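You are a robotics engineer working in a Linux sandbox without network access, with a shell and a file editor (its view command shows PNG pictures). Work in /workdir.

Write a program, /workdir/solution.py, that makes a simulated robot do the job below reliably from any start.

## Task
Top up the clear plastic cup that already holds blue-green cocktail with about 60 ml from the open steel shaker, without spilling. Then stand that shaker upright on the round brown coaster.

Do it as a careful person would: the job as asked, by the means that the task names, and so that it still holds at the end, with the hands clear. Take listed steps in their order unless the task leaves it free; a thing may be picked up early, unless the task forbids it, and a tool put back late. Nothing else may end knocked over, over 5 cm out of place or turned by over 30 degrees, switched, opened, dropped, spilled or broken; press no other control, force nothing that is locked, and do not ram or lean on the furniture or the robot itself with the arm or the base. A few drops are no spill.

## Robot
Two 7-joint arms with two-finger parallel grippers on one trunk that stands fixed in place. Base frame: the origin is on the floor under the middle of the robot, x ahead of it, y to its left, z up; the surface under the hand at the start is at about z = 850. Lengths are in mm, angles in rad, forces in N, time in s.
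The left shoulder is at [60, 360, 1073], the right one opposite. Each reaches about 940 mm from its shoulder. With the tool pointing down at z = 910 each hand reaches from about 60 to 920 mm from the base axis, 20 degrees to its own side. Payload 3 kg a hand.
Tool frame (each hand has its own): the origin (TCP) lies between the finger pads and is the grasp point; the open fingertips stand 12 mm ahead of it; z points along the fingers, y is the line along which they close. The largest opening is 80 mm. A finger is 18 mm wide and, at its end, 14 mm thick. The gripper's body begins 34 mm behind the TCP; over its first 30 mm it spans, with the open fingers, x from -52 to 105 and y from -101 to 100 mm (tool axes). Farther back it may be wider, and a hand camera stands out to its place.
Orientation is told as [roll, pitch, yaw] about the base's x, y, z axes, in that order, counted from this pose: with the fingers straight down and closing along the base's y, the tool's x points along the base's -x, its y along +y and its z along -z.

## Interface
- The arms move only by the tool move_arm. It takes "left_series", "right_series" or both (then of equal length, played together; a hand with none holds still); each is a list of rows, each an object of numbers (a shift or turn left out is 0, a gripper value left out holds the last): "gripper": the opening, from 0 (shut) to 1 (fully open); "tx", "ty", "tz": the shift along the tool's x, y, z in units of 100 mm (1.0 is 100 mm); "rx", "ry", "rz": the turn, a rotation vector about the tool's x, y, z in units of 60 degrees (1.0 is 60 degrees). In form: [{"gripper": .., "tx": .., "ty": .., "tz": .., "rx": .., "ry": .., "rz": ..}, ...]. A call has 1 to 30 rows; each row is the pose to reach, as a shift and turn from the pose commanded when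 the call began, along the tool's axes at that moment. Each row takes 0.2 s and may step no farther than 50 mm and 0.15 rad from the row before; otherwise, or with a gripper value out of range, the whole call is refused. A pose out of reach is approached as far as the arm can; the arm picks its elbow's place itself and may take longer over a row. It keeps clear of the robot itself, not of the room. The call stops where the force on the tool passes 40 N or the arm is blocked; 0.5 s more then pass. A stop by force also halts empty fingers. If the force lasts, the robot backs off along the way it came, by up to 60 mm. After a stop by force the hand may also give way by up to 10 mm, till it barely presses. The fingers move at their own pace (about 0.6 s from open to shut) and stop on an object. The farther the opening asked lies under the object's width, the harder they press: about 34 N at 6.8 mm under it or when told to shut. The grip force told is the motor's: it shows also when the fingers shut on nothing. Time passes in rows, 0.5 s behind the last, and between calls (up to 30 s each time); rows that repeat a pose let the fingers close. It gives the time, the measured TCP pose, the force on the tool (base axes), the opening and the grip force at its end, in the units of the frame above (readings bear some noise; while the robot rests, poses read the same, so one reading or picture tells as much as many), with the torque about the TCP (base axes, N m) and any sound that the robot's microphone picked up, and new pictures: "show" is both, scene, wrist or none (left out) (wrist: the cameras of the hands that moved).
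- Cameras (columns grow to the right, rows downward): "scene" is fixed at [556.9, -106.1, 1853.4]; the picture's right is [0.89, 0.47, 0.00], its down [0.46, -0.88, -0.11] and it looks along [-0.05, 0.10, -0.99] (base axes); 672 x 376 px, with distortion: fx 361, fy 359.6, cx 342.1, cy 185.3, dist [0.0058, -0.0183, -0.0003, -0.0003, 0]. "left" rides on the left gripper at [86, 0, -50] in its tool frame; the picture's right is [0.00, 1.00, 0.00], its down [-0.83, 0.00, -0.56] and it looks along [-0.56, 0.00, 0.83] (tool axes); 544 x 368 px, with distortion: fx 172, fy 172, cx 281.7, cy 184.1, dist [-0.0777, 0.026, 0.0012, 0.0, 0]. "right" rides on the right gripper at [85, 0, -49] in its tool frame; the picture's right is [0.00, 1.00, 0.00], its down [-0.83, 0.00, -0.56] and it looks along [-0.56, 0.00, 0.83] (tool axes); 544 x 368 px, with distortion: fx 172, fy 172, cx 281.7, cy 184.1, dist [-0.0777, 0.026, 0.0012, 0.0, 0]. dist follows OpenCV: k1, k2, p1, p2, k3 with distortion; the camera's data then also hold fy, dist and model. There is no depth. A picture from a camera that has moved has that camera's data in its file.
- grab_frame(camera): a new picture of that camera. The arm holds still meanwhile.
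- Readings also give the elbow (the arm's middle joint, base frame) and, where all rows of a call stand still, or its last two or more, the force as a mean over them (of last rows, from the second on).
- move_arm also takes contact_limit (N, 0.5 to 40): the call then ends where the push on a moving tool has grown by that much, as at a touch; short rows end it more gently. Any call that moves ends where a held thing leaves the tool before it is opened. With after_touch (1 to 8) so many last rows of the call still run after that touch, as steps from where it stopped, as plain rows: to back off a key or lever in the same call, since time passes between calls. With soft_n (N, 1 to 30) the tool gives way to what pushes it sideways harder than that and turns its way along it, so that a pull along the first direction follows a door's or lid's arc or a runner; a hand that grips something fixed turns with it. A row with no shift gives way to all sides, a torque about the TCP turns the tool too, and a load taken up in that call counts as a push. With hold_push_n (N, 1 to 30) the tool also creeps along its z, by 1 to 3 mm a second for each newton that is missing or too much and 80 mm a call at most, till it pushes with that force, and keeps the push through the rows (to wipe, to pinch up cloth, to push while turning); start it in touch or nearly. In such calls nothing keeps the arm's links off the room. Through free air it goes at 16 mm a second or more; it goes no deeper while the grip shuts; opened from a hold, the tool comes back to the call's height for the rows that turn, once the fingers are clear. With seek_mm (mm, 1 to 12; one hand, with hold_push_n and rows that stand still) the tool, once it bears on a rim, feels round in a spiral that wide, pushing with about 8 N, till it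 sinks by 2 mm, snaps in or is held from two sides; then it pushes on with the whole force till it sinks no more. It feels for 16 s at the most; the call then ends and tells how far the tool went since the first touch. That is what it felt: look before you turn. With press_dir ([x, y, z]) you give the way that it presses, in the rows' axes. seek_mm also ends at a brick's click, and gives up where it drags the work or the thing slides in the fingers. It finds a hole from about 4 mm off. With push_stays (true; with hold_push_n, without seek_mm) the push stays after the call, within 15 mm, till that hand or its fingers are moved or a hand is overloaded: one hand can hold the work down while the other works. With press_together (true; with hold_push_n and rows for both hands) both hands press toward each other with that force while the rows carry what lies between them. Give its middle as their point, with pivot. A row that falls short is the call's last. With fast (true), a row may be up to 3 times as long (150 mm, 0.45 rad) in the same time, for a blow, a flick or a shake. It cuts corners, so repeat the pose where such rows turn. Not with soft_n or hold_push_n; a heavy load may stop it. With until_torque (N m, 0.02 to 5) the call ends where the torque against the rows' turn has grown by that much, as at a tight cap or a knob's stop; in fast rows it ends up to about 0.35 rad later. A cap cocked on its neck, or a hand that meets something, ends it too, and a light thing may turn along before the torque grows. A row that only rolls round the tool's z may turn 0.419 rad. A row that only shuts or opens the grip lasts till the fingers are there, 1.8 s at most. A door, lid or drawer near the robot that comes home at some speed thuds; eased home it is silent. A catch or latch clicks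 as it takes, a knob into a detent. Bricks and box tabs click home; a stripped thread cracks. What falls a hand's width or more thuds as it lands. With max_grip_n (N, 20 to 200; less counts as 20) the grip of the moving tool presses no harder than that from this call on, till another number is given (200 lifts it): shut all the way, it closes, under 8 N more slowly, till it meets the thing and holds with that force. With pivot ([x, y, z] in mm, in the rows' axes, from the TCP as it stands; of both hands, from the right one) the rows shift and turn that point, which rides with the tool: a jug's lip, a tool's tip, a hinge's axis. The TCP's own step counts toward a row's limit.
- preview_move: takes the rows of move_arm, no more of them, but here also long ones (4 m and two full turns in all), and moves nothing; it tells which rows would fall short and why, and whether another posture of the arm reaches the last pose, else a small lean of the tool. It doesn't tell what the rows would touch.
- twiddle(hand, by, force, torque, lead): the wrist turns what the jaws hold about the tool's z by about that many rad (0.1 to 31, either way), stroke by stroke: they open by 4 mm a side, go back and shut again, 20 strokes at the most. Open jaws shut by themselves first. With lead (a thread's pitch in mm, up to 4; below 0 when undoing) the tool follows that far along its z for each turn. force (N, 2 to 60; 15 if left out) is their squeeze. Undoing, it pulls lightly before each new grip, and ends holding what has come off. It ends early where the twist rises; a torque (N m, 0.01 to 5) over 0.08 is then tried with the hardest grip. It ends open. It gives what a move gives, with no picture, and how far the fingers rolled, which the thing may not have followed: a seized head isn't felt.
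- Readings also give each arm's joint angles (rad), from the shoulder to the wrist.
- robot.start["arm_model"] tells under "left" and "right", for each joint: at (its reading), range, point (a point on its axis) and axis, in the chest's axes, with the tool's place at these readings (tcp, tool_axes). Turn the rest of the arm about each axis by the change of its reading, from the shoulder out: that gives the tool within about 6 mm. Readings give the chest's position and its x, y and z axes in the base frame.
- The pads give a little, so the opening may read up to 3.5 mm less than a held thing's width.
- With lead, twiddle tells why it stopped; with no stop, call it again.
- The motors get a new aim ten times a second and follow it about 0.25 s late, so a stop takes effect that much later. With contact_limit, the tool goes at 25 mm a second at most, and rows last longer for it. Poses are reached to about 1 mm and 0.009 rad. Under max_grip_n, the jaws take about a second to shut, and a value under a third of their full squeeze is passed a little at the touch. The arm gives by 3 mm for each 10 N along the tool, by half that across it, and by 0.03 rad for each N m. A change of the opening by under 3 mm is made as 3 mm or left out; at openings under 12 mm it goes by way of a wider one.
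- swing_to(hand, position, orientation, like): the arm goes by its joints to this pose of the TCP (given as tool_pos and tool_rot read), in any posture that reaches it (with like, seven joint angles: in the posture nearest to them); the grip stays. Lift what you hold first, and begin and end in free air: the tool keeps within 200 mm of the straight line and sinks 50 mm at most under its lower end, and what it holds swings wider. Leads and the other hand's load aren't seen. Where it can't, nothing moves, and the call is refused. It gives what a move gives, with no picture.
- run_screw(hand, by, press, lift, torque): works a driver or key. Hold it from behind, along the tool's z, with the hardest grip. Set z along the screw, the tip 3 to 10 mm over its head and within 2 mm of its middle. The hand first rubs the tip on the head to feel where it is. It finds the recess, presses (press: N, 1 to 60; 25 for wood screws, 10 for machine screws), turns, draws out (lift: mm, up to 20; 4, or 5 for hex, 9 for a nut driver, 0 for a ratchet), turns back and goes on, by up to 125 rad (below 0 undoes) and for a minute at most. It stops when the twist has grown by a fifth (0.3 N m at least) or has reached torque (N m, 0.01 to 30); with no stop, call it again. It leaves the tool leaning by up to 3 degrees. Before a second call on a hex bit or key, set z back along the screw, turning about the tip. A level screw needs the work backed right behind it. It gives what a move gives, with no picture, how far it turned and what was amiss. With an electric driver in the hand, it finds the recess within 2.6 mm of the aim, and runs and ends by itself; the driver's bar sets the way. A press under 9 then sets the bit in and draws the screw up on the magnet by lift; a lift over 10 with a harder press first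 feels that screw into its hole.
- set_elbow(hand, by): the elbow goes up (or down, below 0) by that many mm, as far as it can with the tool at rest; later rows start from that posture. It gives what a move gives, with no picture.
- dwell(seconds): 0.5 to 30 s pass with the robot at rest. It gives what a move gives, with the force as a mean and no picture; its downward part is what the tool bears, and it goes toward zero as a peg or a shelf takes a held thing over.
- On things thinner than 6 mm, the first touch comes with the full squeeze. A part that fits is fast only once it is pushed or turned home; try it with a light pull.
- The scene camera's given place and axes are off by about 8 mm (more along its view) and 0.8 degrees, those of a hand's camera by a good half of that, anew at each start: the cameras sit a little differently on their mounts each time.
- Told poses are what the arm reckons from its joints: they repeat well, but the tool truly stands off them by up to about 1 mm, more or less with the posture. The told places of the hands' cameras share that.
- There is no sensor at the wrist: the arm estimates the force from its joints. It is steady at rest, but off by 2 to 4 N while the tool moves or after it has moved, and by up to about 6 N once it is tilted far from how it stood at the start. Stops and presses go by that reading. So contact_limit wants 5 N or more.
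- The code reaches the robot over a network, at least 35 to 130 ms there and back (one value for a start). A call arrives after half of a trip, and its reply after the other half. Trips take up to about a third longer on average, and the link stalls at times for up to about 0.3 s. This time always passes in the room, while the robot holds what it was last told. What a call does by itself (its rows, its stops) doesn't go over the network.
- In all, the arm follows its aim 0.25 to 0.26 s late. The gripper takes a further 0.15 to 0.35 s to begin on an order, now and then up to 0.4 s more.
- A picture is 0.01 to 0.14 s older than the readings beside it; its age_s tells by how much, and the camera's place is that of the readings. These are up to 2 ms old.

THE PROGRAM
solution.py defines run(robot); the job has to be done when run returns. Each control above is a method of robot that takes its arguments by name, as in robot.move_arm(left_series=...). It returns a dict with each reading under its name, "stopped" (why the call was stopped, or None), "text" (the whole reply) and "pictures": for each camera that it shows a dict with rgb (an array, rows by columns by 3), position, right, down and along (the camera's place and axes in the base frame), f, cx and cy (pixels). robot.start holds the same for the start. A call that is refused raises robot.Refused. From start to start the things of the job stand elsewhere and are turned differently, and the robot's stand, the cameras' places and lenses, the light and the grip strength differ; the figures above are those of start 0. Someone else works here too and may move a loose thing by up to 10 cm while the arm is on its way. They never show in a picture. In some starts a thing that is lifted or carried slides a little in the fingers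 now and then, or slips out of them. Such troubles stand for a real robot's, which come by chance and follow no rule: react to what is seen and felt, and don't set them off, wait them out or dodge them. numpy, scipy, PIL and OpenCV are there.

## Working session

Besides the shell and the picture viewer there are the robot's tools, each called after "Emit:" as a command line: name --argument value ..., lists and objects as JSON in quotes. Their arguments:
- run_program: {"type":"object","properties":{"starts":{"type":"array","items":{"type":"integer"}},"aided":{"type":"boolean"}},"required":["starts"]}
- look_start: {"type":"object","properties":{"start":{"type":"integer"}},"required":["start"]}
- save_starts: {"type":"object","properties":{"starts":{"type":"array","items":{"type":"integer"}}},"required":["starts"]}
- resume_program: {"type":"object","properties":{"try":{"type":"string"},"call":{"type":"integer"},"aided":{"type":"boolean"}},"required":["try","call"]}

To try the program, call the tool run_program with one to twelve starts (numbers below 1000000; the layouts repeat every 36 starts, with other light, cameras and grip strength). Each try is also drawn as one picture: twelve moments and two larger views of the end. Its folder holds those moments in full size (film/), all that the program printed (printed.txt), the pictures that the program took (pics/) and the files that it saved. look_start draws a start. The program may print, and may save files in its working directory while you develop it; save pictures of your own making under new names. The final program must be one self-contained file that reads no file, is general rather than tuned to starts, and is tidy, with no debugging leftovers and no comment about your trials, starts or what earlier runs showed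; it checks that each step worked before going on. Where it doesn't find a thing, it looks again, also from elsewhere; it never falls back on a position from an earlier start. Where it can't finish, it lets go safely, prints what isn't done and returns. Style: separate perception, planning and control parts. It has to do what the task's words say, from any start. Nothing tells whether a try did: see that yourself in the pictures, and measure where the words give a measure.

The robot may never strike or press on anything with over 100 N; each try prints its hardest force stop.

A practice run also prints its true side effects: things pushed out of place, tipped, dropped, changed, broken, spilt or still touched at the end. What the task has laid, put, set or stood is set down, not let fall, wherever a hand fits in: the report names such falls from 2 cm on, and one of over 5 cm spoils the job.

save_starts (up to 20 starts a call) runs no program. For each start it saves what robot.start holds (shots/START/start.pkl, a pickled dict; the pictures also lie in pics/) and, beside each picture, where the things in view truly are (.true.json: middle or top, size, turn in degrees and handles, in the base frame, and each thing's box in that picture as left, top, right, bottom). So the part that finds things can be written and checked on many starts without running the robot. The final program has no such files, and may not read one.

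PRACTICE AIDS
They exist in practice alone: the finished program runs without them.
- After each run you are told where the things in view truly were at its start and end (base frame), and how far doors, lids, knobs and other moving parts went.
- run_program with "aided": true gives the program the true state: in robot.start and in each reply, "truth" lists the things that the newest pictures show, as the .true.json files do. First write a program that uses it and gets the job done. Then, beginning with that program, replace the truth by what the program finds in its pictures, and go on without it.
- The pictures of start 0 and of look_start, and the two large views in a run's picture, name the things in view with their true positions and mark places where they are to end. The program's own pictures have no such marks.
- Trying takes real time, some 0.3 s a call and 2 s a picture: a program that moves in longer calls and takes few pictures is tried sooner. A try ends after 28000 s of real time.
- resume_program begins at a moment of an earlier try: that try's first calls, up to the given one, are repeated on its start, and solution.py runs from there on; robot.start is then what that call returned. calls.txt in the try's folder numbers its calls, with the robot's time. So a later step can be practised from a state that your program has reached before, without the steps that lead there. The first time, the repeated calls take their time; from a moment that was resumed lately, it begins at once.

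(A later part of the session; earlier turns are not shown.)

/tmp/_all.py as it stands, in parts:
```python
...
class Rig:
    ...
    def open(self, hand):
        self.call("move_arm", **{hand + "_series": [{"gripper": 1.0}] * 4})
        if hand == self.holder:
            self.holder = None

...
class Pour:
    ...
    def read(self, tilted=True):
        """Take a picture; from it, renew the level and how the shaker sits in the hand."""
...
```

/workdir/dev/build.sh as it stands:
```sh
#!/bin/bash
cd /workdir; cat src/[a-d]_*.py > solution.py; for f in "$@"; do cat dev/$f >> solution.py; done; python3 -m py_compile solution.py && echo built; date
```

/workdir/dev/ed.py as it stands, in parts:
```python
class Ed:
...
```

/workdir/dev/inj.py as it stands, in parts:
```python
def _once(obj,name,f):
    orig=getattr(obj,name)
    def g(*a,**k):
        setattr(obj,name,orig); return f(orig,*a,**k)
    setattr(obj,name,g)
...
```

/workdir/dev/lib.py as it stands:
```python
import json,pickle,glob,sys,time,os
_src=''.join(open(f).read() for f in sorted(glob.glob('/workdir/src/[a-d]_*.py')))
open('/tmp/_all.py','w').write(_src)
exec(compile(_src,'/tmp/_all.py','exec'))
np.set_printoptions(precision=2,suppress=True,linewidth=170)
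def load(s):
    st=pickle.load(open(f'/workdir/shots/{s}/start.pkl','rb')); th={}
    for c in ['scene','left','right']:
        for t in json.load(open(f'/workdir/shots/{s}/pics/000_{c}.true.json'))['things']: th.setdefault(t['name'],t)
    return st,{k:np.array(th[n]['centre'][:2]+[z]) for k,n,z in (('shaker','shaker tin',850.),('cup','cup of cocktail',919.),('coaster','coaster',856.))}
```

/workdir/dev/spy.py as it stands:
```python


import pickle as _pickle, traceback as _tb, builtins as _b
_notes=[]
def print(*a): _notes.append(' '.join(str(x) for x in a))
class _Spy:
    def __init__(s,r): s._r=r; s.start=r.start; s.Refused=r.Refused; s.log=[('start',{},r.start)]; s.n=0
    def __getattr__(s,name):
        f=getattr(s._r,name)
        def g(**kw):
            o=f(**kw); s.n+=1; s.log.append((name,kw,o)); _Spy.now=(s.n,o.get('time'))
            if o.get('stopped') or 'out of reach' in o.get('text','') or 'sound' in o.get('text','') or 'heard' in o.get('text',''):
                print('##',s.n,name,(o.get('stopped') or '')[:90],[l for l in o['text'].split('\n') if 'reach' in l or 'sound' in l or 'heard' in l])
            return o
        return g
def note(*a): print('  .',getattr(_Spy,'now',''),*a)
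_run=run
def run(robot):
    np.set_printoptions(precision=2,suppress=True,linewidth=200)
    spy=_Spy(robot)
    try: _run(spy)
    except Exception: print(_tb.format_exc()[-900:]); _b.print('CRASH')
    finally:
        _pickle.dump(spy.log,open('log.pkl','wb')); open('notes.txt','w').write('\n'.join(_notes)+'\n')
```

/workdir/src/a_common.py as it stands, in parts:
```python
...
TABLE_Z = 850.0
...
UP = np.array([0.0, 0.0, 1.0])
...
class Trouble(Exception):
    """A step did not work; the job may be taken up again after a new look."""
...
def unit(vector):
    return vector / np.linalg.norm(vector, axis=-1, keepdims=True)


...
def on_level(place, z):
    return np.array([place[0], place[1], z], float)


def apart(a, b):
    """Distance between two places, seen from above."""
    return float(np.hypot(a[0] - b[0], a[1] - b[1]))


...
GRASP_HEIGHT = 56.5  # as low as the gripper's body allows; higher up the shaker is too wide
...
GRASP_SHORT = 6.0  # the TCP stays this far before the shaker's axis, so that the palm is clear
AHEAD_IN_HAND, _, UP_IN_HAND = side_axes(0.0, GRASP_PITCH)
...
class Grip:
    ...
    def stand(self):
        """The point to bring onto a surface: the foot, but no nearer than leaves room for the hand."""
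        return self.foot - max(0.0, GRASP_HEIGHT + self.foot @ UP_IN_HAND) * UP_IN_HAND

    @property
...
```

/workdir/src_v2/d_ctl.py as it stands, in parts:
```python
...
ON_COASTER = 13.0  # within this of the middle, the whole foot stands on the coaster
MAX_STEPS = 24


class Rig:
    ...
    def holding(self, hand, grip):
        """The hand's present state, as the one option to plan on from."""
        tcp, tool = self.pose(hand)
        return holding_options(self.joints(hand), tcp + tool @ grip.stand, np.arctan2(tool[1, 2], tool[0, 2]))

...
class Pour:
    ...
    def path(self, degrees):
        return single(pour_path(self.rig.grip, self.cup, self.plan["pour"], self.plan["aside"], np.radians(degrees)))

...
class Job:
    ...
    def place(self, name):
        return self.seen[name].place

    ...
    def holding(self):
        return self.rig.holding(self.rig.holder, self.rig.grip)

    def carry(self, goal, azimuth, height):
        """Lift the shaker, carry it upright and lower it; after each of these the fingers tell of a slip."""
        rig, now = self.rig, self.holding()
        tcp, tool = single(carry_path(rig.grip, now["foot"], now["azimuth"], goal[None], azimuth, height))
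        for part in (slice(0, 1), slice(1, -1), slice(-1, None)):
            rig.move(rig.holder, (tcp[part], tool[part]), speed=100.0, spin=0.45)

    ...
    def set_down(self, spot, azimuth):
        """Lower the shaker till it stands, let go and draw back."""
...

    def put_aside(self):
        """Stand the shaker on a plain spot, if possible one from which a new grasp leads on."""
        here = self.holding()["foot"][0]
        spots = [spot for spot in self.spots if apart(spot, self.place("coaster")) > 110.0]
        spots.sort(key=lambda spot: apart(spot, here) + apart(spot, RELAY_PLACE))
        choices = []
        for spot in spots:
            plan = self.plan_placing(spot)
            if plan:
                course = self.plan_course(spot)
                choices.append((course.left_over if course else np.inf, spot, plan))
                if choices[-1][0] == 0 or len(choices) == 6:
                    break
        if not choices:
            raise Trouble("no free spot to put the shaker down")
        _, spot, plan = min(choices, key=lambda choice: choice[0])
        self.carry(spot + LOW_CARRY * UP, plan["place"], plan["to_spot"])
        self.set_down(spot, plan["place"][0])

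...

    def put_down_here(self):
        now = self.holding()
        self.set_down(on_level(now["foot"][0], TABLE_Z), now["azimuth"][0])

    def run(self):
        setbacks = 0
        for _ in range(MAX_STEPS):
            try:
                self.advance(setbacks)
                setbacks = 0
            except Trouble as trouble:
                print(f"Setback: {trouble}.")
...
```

```bash
cd /workdir && python3 - <<'E'
import sys; sys.path.insert(0,'dev')
from ed import Ed
with Ed('a_common.py') as e:
    e('''        """The point to bring onto a surface: the foot, but no nearer than leaves room for the hand."""
        return self.foot - max(0.0, GRASP_HEIGHT + self.foot @ UP_IN_HAND) * UP_IN_HAND
''','''        """The point to bring onto a surface, no nearer than leaves room for the hand.

        It lies straight under the pads, since a leaning shaker rights itself about them as it lands.
        """
        return GRASP_SHORT * AHEAD_IN_HAND + (min(self.rise, 0.0) - GRASP_HEIGHT) * UP_IN_HAND
''')
with Ed('d_ctl.py') as e:
    e('''        if not choices:
            raise Trouble("no free spot to put the shaker down")
''','''        if not choices:
            return self.put_down_here()
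''')
    e('''    def put_down_here(self):
        now = self.holding()
        self.set_down(on_level(now["foot"][0], TABLE_Z), now["azimuth"][0])

''','')
    e('''    def put_aside(self):
''','''    def put_down_here(self):
        """Stand the shaker on the counter beneath it, or as near to there as is clear of the cup."""
        now, cup = self.holding(), on_level(self.place("cup"), TABLE_Z)
        spot, height = on_level(now["foot"][0], TABLE_Z), now["foot"][:, 2] - TABLE_Z
        if apart(spot, cup) < BESIDE_CUP:
            spot = cup + BESIDE_CUP * unit(spot - cup)
            self.carry(spot + height * UP, now["azimuth"], height)
        self.set_down(spot, now["azimuth"][0])

    def put_aside(self):
''')
    e("MAX_STEPS = 24\n","BESIDE_CUP = 120.0  # from this far on, the shaker's foot is clear of the cup's carriage\nMAX_STEPS = 24\n")
E
dev/build.sh; python3 dev/unused.py; cat dev/inj.py; cat dev/off.py | head -80
```

```text
built
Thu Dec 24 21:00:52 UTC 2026


def _once(obj,name,f):
    orig=getattr(obj,name)
    def g(*a,**k):
        setattr(obj,name,orig); return f(orig,*a,**k)
    setattr(obj,name,g)
def _run(robot):
    job=Job(robot); import zlib
    def walk(x):
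        if isinstance(x,dict):
            if x.get('name')=='shaker tin': return x
            x=list(x.values())
        if isinstance(x,(list,tuple)):
            for v in x:
                r=walk(v)
                if r: return r
    mode=MODES.get(int(walk(robot.start['truth'])['centre'][0]),''); print('mode',mode)
    if 'A' in mode:
        def f(orig): job.seen['shaker'].place+=[-55,60,0]; return orig()
        _once(job,'take',f)
    if 'B' in mode:
        def f(orig):
            def l(o,name,views): job.seen['coaster'].place+=[-60,-55,0]; return True
            _once(job,'locate',l); return orig()
        _once(job,'put_on_coaster',f)
    if 'C' in mode:
        def f(orig):
            def l(o,name,views): job.seen['cup'].place+=[0,45,0]; return True
            _once(job,'locate',l); return orig()
        _once(job,'pour',f)
    if 'D' in mode:
        def f(orig,spot,az): return orig(spot+[12,12,0],az)
        _once(job,'set_down',f)
    if 'E' in mode:
        _once(job,'pour',lambda o: job.put_aside())
    job.run()
MODES={858: 'AB', 618: 'CD', 493: 'EB', 747: 'AD'}
# whole flow offline: kinematic fake robot with stubbed perception
import os; os.environ['OMP_NUM_THREADS']='1'; os.environ['OPENBLAS_NUM_THREADS']='1'
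import sys; sys.path.insert(0,'/workdir/dev')
import lib, traceback
from fake import *
class World(Fake):
    def __init__(s,st,T):
        super().__init__(st); s.T=dict(T); s.held=None; s.level=864.5; s.left=160.; s.calls=0; s.pics=0
    def dwell(s,seconds): s.s['time']+=seconds; return dict(s.s)
    def grab_frame(s,camera): s.pics+=1; s.s['time']+=.1; return super().grab_frame(camera)
    def swing_to(s,**kw): s.s['time']+=3; return dict(super().swing_to(**kw),stopped=None)
    def move_arm(s,**kw):
        s.calls+=1; o=super().move_arm(**kw); s.s['time']+=.6
        for h in HANDS:
            if h+'_series' in kw:
                p=np.array(o[h+'_tool_pos']); R=axes_from_angles(o[h+'_tool_rot'])
                if o[h+'_finger_gap']<79:
                    s.T['shaker']=p+R@Grip().foot
                    tilt=np.degrees(np.arccos(min(1,(R@Grip().axis)[2]))); keep=np.interp(tilt,[66,74,78,82,86],[170,100,57,23,1])
                    if keep<s.left:
                        s.level+=(s.left-keep)*1e3/np.pi/cup_radius(s.level)**2; s.left=keep
        return dict(s.s,stopped=None)
def one(sn,verbose=False):
    st,T=load(sn); w=World(st,T); notes=[]
    names={id(d):n for n,d in DISCS.items()}
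    def fd(views,disc,expected=None,shaker=None):
        p=on_level(w.T[names[id(disc)]],disc.z); return Sighting(p,min(v.doubt(p) for v in views))
    lib.find_disc=fd
    lib.fit_disc=lambda view,disc,guess,doubt,shaker=None,z_spread=0: Fit(on_level(w.T[names[id(disc)]],guess[2]),.8)
    lib.fit_drink=lambda view,guess,*a: Fit(on_level(w.T['cup'],w.level),.5)
    lib.fit_grip=lambda view,tcp,tool,g: Fit(np.array(astuple(g)),.8)
    lib.print=lambda *a: notes.append(' '.join(map(str,a)))
    j=Job(w); spots=ORIG['plain_spots']([j.rig.view(c,st['pictures'][c]) for c in ('scene',)+HANDS]); lib.plain_spots=lambda v: list(spots)
    lib.mount_error=lambda *a: np.zeros(4)
    for nm in ('take','pour','put_on_coaster','put_aside','inspect_cup','look_at','survey'):
        def wrapf(f,nm):
            def g(*a):
                t=time.process_time()
                try: r=f(*a); return r
                finally: notes.append(f'{nm}{"/"+a[0][0] if nm=="look_at" else ""}{"!" if nm=="look_at" and not locals().get("r") else ""}:{time.process_time()-t:.0f}'+(f'({j.rig.holder})' if nm=='take' else ''))
            return g
        setattr(j,nm,wrapf(getattr(j,nm),nm))
    try: j.run()
    except Exception: notes.append(traceback.format_exc()[-700:])
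    lib.mount_error=ORIG['mount_error']
    return f"{sn} t={w.s['time']:.0f} calls {w.calls} pics {w.pics} off {apart(w.T['shaker'],T['coaster']):.0f} | "+' '.join(notes)
ORIG={k:getattr(lib,k) for k in ('plain_spots','mount_error')}
if __name__=='__main__':
    from multiprocessing import Pool
    with Pool(2) as p:
        for r in p.imap(one,list(map(int,sys.argv[1:]))): print(r,flush=True)
```

```bash
cd /workdir && python3 - <<'E'
s=open('dev/inj.py').read()
s=s.replace("    job.run()\n","""    if 'F' in mode:
        pp=job.plan_placing; job.plan_placing=lambda spot: None
        def f(orig): job.plan_placing=pp; print('put down here'); return orig()
        _once(job,'put_down_here',f)
    job.run()
""").replace("MODES={858: 'AB', 618: 'CD', 493: 'EB', 747: 'AD'}","MODES={613:'F',860:'F',581:'F',728:'F'}")
open('dev/inj.py','w').write(s)
E
timeout 570 python3 dev/off.py $(seq 0 35) 2>&1 | cut -c1-200; dev/build.sh spy.py inj.py
```

```text
0 t=103 calls 41 pics 34 off 0 | look_at/r:0 inspect_cup:0 survey:0 take:9(left) pour:1 look_at/r:0 put_on_coaster:1 Poured about 55 ml.
1 t=101 calls 41 pics 34 off 0 | look_at/r:0 inspect_cup:0 survey:0 take:6(left) pour:1 look_at/r:0 put_on_coaster:1 Poured about 55 ml.
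2 t=100 calls 41 pics 34 off 0 | look_at/r:0 inspect_cup:0 survey:0 take:4(left) pour:1 look_at/r:0 put_on_coaster:1 Poured about 55 ml.
3 t=102 calls 41 pics 34 off 0 | look_at/r:0 inspect_cup:0 survey:0 take:7(left) pour:1 look_at/r:0 put_on_coaster:1 Poured about 55 ml.
4 t=101 calls 41 pics 34 off 0 | look_at/r:0 inspect_cup:0 survey:0 take:6(left) pour:1 look_at/r:0 put_on_coaster:1 Poured about 55 ml.
5 t=99 calls 41 pics 34 off 0 | look_at/r:0 inspect_cup:0 survey:0 take:7(left) pour:1 look_at/r:0 put_on_coaster:1 Poured about 55 ml.
6 t=105 calls 41 pics 34 off 0 | look_at/r:0 inspect_cup:0 survey:0 take:2(right) pour:1 look_at/l:0 put_on_coaster:1 Poured about 55 ml.
7 t=105 calls 42 pics 34 off 0 | look_at/r:0 inspect_cup:0 survey:0 take:8(left) pour:1 look_at/r:0 put_on_coaster:1 Poured about 55 ml.
8 t=104 calls 42 pics 34 off 0 | look_at/r:0 inspect_cup:0 survey:0 take:5(left) pour:1 look_at/r:0 put_on_coaster:1 Poured about 55 ml.
9 t=102 calls 41 pics 34 off 0 | look_at/r:0 inspect_cup:0 survey:0 take:4(left) pour:1 look_at/r:0 put_on_coaster:1 Poured about 55 ml.
10 t=103 calls 41 pics 34 off 0 | look_at/r:0 inspect_cup:0 survey:0 take:6(left) pour:1 look_at/r:0 put_on_coaster:1 Poured about 55 ml.
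11 t=135 calls 55 pics 41 off 0 | look_at/r:0 inspect_cup:0 survey:0 take:2(right) pour:1 put_aside:1 put_on_coaster:1 survey:0 take:1(left) look_at/r:0 put_on_coaster:1 Poured about 55 ml.
12 t=103 calls 41 pics 34 off 0 | look_at/r:0 inspect_cup:0 survey:0 take:7(left) pour:2 look_at/r:0 put_on_coaster:1 Poured about 55 ml.
13 t=103 calls 41 pics 34 off 0 | look_at/r:0 inspect_cup:0 survey:0 take:7(left) pour:1 look_at/r:0 put_on_coaster:1 Poured about 55 ml.
14 t=104 calls 41 pics 34 off 0 | look_at/r:0 inspect_cup:0 survey:0 take:7(left) pour:1 look_at/r:0 put_on_coaster:1 Poured about 55 ml.
15 t=103 calls 41 pics 34 off 0 | look_at/r:0 inspect_cup:0 survey:0 take:7(left) pour:1 look_at/r:0 put_on_coaster:1 Poured about 55 ml.
16 t=103 calls 41 pics 34 off 0 | look_at/r:0 inspect_cup:0 survey:0 take:7(left) pour:1 look_at/r:0 put_on_coaster:1 Poured about 55 ml.
17 t=102 calls 41 pics 34 off 0 | look_at/r:0 inspect_cup:0 survey:0 take:6(left) pour:1 look_at/r:0 put_on_coaster:0 Poured about 55 ml.
18 t=108 calls 42 pics 34 off 0 | look_at/r:0 inspect_cup:0 survey:0 take:7(left) pour:1 look_at/r:0 put_on_coaster:1 Poured about 55 ml.
19 t=101 calls 41 pics 34 off 0 | look_at/r:0 inspect_cup:0 survey:0 take:6(left) pour:1 look_at/r:0 put_on_coaster:1 Poured about 55 ml.
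20 t=106 calls 44 pics 34 off 0 | look_at/r:0 inspect_cup:0 survey:0 take:3(right) pour:1 look_at/l:0 put_on_coaster:1 Poured about 55 ml.
21 t=102 calls 41 pics 34 off 0 | look_at/r:0 inspect_cup:0 survey:0 take:10(right) pour:1 look_at/l:0 put_on_coaster:0 Poured about 55 ml.
22 t=102 calls 41 pics 34 off 0 | look_at/r:0 inspect_cup:0 survey:0 take:8(left) pour:1 look_at/r:0 put_on_coaster:1 Poured about 55 ml.
23 t=102 calls 41 pics 34 off 0 | look_at/r:0 inspect_cup:0 survey:0 take:6(left) pour:1 look_at/r:0 put_on_coaster:0 Poured about 55 ml.
24 t=103 calls 41 pics 34 off 0 | look_at/r:0 inspect_cup:0 survey:0 take:6(left) pour:1 look_at/r:0 put_on_coaster:1 Poured about 55 ml.
25 t=104 calls 41 pics 34 off 0 | look_at/r:0 inspect_cup:0 survey:0 take:4(right) pour:2 look_at/l:0 put_on_coaster:1 Poured about 55 ml.
26 t=102 calls 41 pics 34 off 0 | look_at/r:0 inspect_cup:0 survey:0 take:7(left) pour:1 look_at/r:0 put_on_coaster:1 Poured about 55 ml.
27 t=104 calls 41 pics 34 off 0 | look_at/r:0 inspect_cup:0 survey:0 take:8(left) pour:1 look_at/r:0 put_on_coaster:1 Poured about 55 ml.
28 t=104 calls 41 pics 34 off 0 | look_at/r:0 inspect_cup:0 survey:0 take:7(left) pour:1 look_at/r:0 put_on_coaster:1 Poured about 55 ml.
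29 t=103 calls 41 pics 34 off 0 | look_at/r:0 inspect_cup:0 survey:0 take:6(left) pour:1 look_at/r:0 put_on_coaster:1 Poured about 55 ml.
30 t=104 calls 41 pics 34 off 0 | look_at/r:0 inspect_cup:0 survey:0 take:5(left) pour:1 look_at/r:0 put_on_coaster:1 Poured about 55 ml.
31 t=141 calls 55 pics 41 off 0 | look_at/r:0 inspect_cup:0 survey:0 take:2(right) pour:2 put_aside:1 put_on_coaster:1 survey:0 take:1(left) look_at/r:0 put_on_coaster:1 Poured about 55 ml.
32 t=104 calls 41 pics 34 off 0 | look_at/r:0 inspect_cup:0 survey:0 take:8(left) pour:1 look_at/r:0 put_on_coaster:1 Poured about 55 ml.
33 t=104 calls 41 pics 34 off 0 | look_at/r:0 inspect_cup:0 survey:0 take:8(left) pour:1 look_at/r:0 put_on_coaster:1 Poured about 55 ml.
34 t=103 calls 41 pics 34 off 0 | look_at/r:0 inspect_cup:0 survey:0 take:7(left) pour:2 look_at/r:0 put_on_coaster:0 Poured about 55 ml.
35 t=105 calls 41 pics 34 off 0 | look_at/r:0 inspect_cup:0 survey:0 take:4(right) pour:2 look_at/l:0 put_on_coaster:1 Poured about 55 ml.
built
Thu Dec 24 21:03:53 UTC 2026
```

Emit:
run_program --starts '[3,9,10,2]' --aided true

```text
start 3: the program ran to its end; ended at 154 s after 112 calls; force stops 0; side effects: none; picture: runs/018_start3/film.png
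truly, at the start (base frame, mm): shaker tin middle [613.0, -149.0, 920.0], turned 25.0 degrees; cup of cocktail middle [706.0, -302.0, 882.0], turned -90.0 degrees; coaster middle [716.0, 70.0, 853.0], turned -178.0 degrees; fifth lane button middle [458.0, -360.0, 853.0], slid to -0.0 (shut 0.0, open 3.0); fifth lane carriage middle [684.0, -308.0, 843.0], slid to 600.0 (shut 0.0, open 674.0); third lane button middle [438.0, 242.0, 853.0], slid to -0.0 (shut 0.0, open 3.0); fourth lane button middle [434.0, -56.0, 853.0], slid to -0.0 (shut 0.0, open 3.0)
truly, at the end (base frame, mm): shaker tin middle [718.0, 70.0, 926.0], turned 30.0 degrees; cup of cocktail middle [706.0, -302.0, 882.0], turned -90.0 degrees; coaster middle [718.0, 64.0, 853.0], turned -178.0 degrees; second lane button middle [474.0, 524.0, 853.0], slid to -0.0 (shut 0.0, open 3.0); fifth lane button middle [458.0, -360.0, 853.0], slid to -0.0 (shut 0.0, open 3.0); sixth lane button middle [492.0, -655.0, 853.0], slid to -0.0 (shut 0.0, open 3.0); third lane button middle [438.0, 242.0, 853.0], slid to -0.0 (shut 0.0, open 3.0)
truly, parts that move: fifth lane button slides from 0 (shut) to 3 (open) mm: -0 at the start, -0 to -0 on the way, -0 at the end; fifth lane carriage slides from 0 (shut) to 674 (open) mm: 600 at the start, 600 to 600 on the way, 600 at the end; third lane button slides from 0 (shut) to 3 (open) mm: -0 at the start, -0 to -0 on the way, -0 at the end; fourth lane button slides from 0 (shut) to 3 (open) mm: -0 at the start, -0 to -0 on the way, -0 at the end; sixth lane button slides from 0 (shut) to 3 (open) mm: -0 at the start, -0 to -0 on the way, -0 at the end; second lane button slides from 0 (shut) to 3 (open) mm: -0 at the start, -0 to -0 on the way, -0 at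 the end

start 9: the program ran to its end; ended at 153 s after 113 calls; force stops 0; side effects: none; picture: runs/018_start9/film.png
truly, at the start (base frame, mm): shaker tin middle [860.0, -18.0, 920.0], turned -19.0 degrees; cup of cocktail middle [706.0, -202.0, 882.0], turned -90.0 degrees; coaster middle [716.0, 247.0, 853.0], turned 120.0 degrees; fifth lane button middle [458.0, -260.0, 853.0], slid to -0.0 (shut 0.0, open 3.0); third lane button middle [438.0, 342.0, 853.0], slid to -0.0 (shut 0.0, open 3.0); fifth lane carriage middle [684.0, -208.0, 843.0], slid to 600.0 (shut 0.0, open 674.0); fourth lane button middle [434.0, 44.0, 853.0], slid to -0.0 (shut 0.0, open 3.0)
truly, at the end (base frame, mm): shaker tin middle [717.0, 245.0, 926.0], turned -4.0 degrees; cup of cocktail middle [706.0, -202.0, 882.0], turned -90.0 degrees; coaster middle [716.0, 247.0, 853.0], turned 120.0 degrees; sixth lane button middle [492.0, -555.0, 853.0], slid to -0.0 (shut 0.0, open 3.0); third lane button middle [438.0, 342.0, 853.0], slid to -0.0 (shut 0.0, open 3.0); fifth lane button middle [458.0, -260.0, 853.0], slid to -0.0 (shut 0.0, open 3.0)
truly, parts that move: fifth lane button slides from 0 (shut) to 3 (open) mm: -0 at the start, -0 to -0 on the way, -0 at the end; third lane button slides from 0 (shut) to 3 (open) mm: -0 at the start, -0 to -0 on the way, -0 at the end; fifth lane carriage slides from 0 (shut) to 674 (open) mm: 600 at the start, 600 to 600 on the way, 600 at the end; fourth lane button slides from 0 (shut) to 3 (open) mm: -0 at the start, -0 to -0 on the way, -0 at the end; sixth lane button slides from 0 (shut) to 3 (open) mm: -0 at the start, -0 to -0 on the way, -0 at the end; second lane button slides from 0 (shut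) to 3 (open) mm: -0 at the start, -0 to -0 on the way, -0 at the end; fourth lane carriage slides from 0 (shut) to 685 (open) mm: 0 at the start, 0 to 0 on the way, 0 at the end

start 10: the program ran to its end; ended at 148 s after 113 calls; force stops 0; side effects: none; picture: runs/018_start10/film.png
truly, at the start (base frame, mm): shaker tin middle [581.0, -209.0, 920.0], turned 112.0 degrees; cup of cocktail middle [756.0, -252.0, 882.0], turned -90.0 degrees; coaster middle [730.0, 201.0, 853.0], turned 26.0 degrees; fifth lane button middle [508.0, -310.0, 853.0], slid to -0.0 (shut 0.0, open 3.0); third lane button middle [488.0, 292.0, 853.0], slid to -0.0 (shut 0.0, open 3.0); fourth lane button middle [484.0, -6.0, 853.0], slid to -0.0 (shut 0.0, open 3.0); sixth lane button middle [542.0, -605.0, 853.0], slid to -0.0 (shut 0.0, open 3.0); fifth lane carriage middle [734.0, -258.0, 843.0], slid to 600.0 (shut 0.0, open 674.0)
truly, at the end (base frame, mm): shaker tin middle [732.0, 201.0, 926.0], turned 129.0 degrees; cup of cocktail middle [756.0, -252.0, 882.0], turned -90.0 degrees; coaster middle [730.0, 201.0, 853.0], turned 26.0 degrees; second lane button middle [524.0, 574.0, 853.0], slid to -0.0 (shut 0.0, open 3.0); fifth lane button middle [508.0, -310.0, 853.0], slid to -0.0 (shut 0.0, open 3.0); sixth lane button middle [542.0, -605.0, 853.0], slid to -0.0 (shut 0.0, open 3.0); third lane button middle [488.0, 292.0, 853.0], slid to -0.0 (shut 0.0, open 3.0)
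truly, parts that move: fifth lane button slides from 0 (shut) to 3 (open) mm: -0 at the start, -0 to -0 on the way, -0 at the end; third lane button slides from 0 (shut) to 3 (open) mm: -0 at the start, -0 to -0 on the way, -0 at the end; fourth lane button slides from 0 (shut) to 3 (open) mm: -0 at the start, -0 to -0 on the way, -0 at the end; sixth lane button slides from 0 (shut) to 3 (open) mm: -0 at the start, -0 to -0 on the way, -0 at the end; fifth lane carriage slides from 0 (shut) to 674 (open) mm: 600 at the start, 600 to 600 on the way, 600 at the end; second lane button slides from 0 (shut) to 3 (open) mm: -0 at the start, -0 to -0 on the way, -0 at the end

start 2: the program ran to its end; ended at 147 s after 111 calls; force stops 0; side effects: none; picture: runs/018_start2/film.png
truly, at the start (base frame, mm): shaker tin middle [728.0, -203.0, 920.0], turned 172.0 degrees; cup of cocktail middle [706.0, -302.0, 882.0], turned -90.0 degrees; coaster middle [771.0, 119.0, 853.0], turned -14.0 degrees; fourth lane button middle [434.0, -56.0, 853.0], slid to -0.0 (shut 0.0, open 3.0); third lane button middle [438.0, 242.0, 853.0], slid to -0.0 (shut 0.0, open 3.0); fifth lane button middle [458.0, -360.0, 853.0], slid to -0.0 (shut 0.0, open 3.0)
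truly, at the end (base frame, mm): shaker tin middle [774.0, 120.0, 926.0], turned 178.0 degrees; cup of cocktail middle [706.0, -302.0, 882.0], turned -90.0 degrees; coaster middle [771.0, 118.0, 853.0], turned -14.0 degrees; second lane button middle [474.0, 524.0, 853.0], slid to -0.0 (shut 0.0, open 3.0); fifth lane button middle [458.0, -360.0, 853.0], slid to -0.0 (shut 0.0, open 3.0); sixth lane button middle [492.0, -655.0, 853.0], slid to -0.0 (shut 0.0, open 3.0); third lane button middle [438.0, 242.0, 853.0], slid to -0.0 (shut 0.0, open 3.0)
truly, parts that move: fourth lane button slides from 0 (shut) to 3 (open) mm: -0 at the start, -0 to -0 on the way, -0 at the end; third lane button slides from 0 (shut) to 3 (open) mm: -0 at the start, -0 to -0 on the way, -0 at the end; fifth lane button slides from 0 (shut) to 3 (open) mm: -0 at the start, -0 to -0 on the way, -0 at the end; sixth lane button slides from 0 (shut) to 3 (open) mm: -0 at the start, -0 to -0 on the way, -0 at the end; second lane button slides from 0 (shut) to 3 (open) mm: -0 at the start, -0 to -0 on the way, -0 at the end; fifth lane carriage slides from 0 (shut) to 674 (open) mm: 600 at the start, 600 to 600 on the way, 600 at the end
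```

```bash
cd /workdir && dev/build.sh; for d in runs/018_*; do echo $d; cat $d/notes.txt | cut -c1-200; done
```

```text
built
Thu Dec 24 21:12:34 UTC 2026
runs/018_start10
mode F
put down here
## 77 move_arm stopped in row 15 (left hand): the force on the tool changed by as much as was asked; the  []
## 104 move_arm stopped in row 13 (left hand): the force on the tool changed by as much as was asked; the  []
Poured about 59 ml.
runs/018_start2
mode F
put down here
## 75 move_arm stopped in row 15 (left hand): the force on the tool changed by as much as was asked; the  []
Poured about 61 ml.
runs/018_start3
mode F
put down here
Setback: the shaker slid down in the fingers (left hand).
## 103 move_arm stopped in row 14 (left hand): the force on the tool changed by as much as was asked; the  []
Poured about 61 ml.
runs/018_start9
mode F
put down here
## 77 move_arm stopped in row 14 (left hand): the force on the tool changed by as much as was asked; the  []
## 104 move_arm stopped in row 14 (left hand): the force on the tool changed by as much as was asked; the  []
Poured about 63 ml.
```

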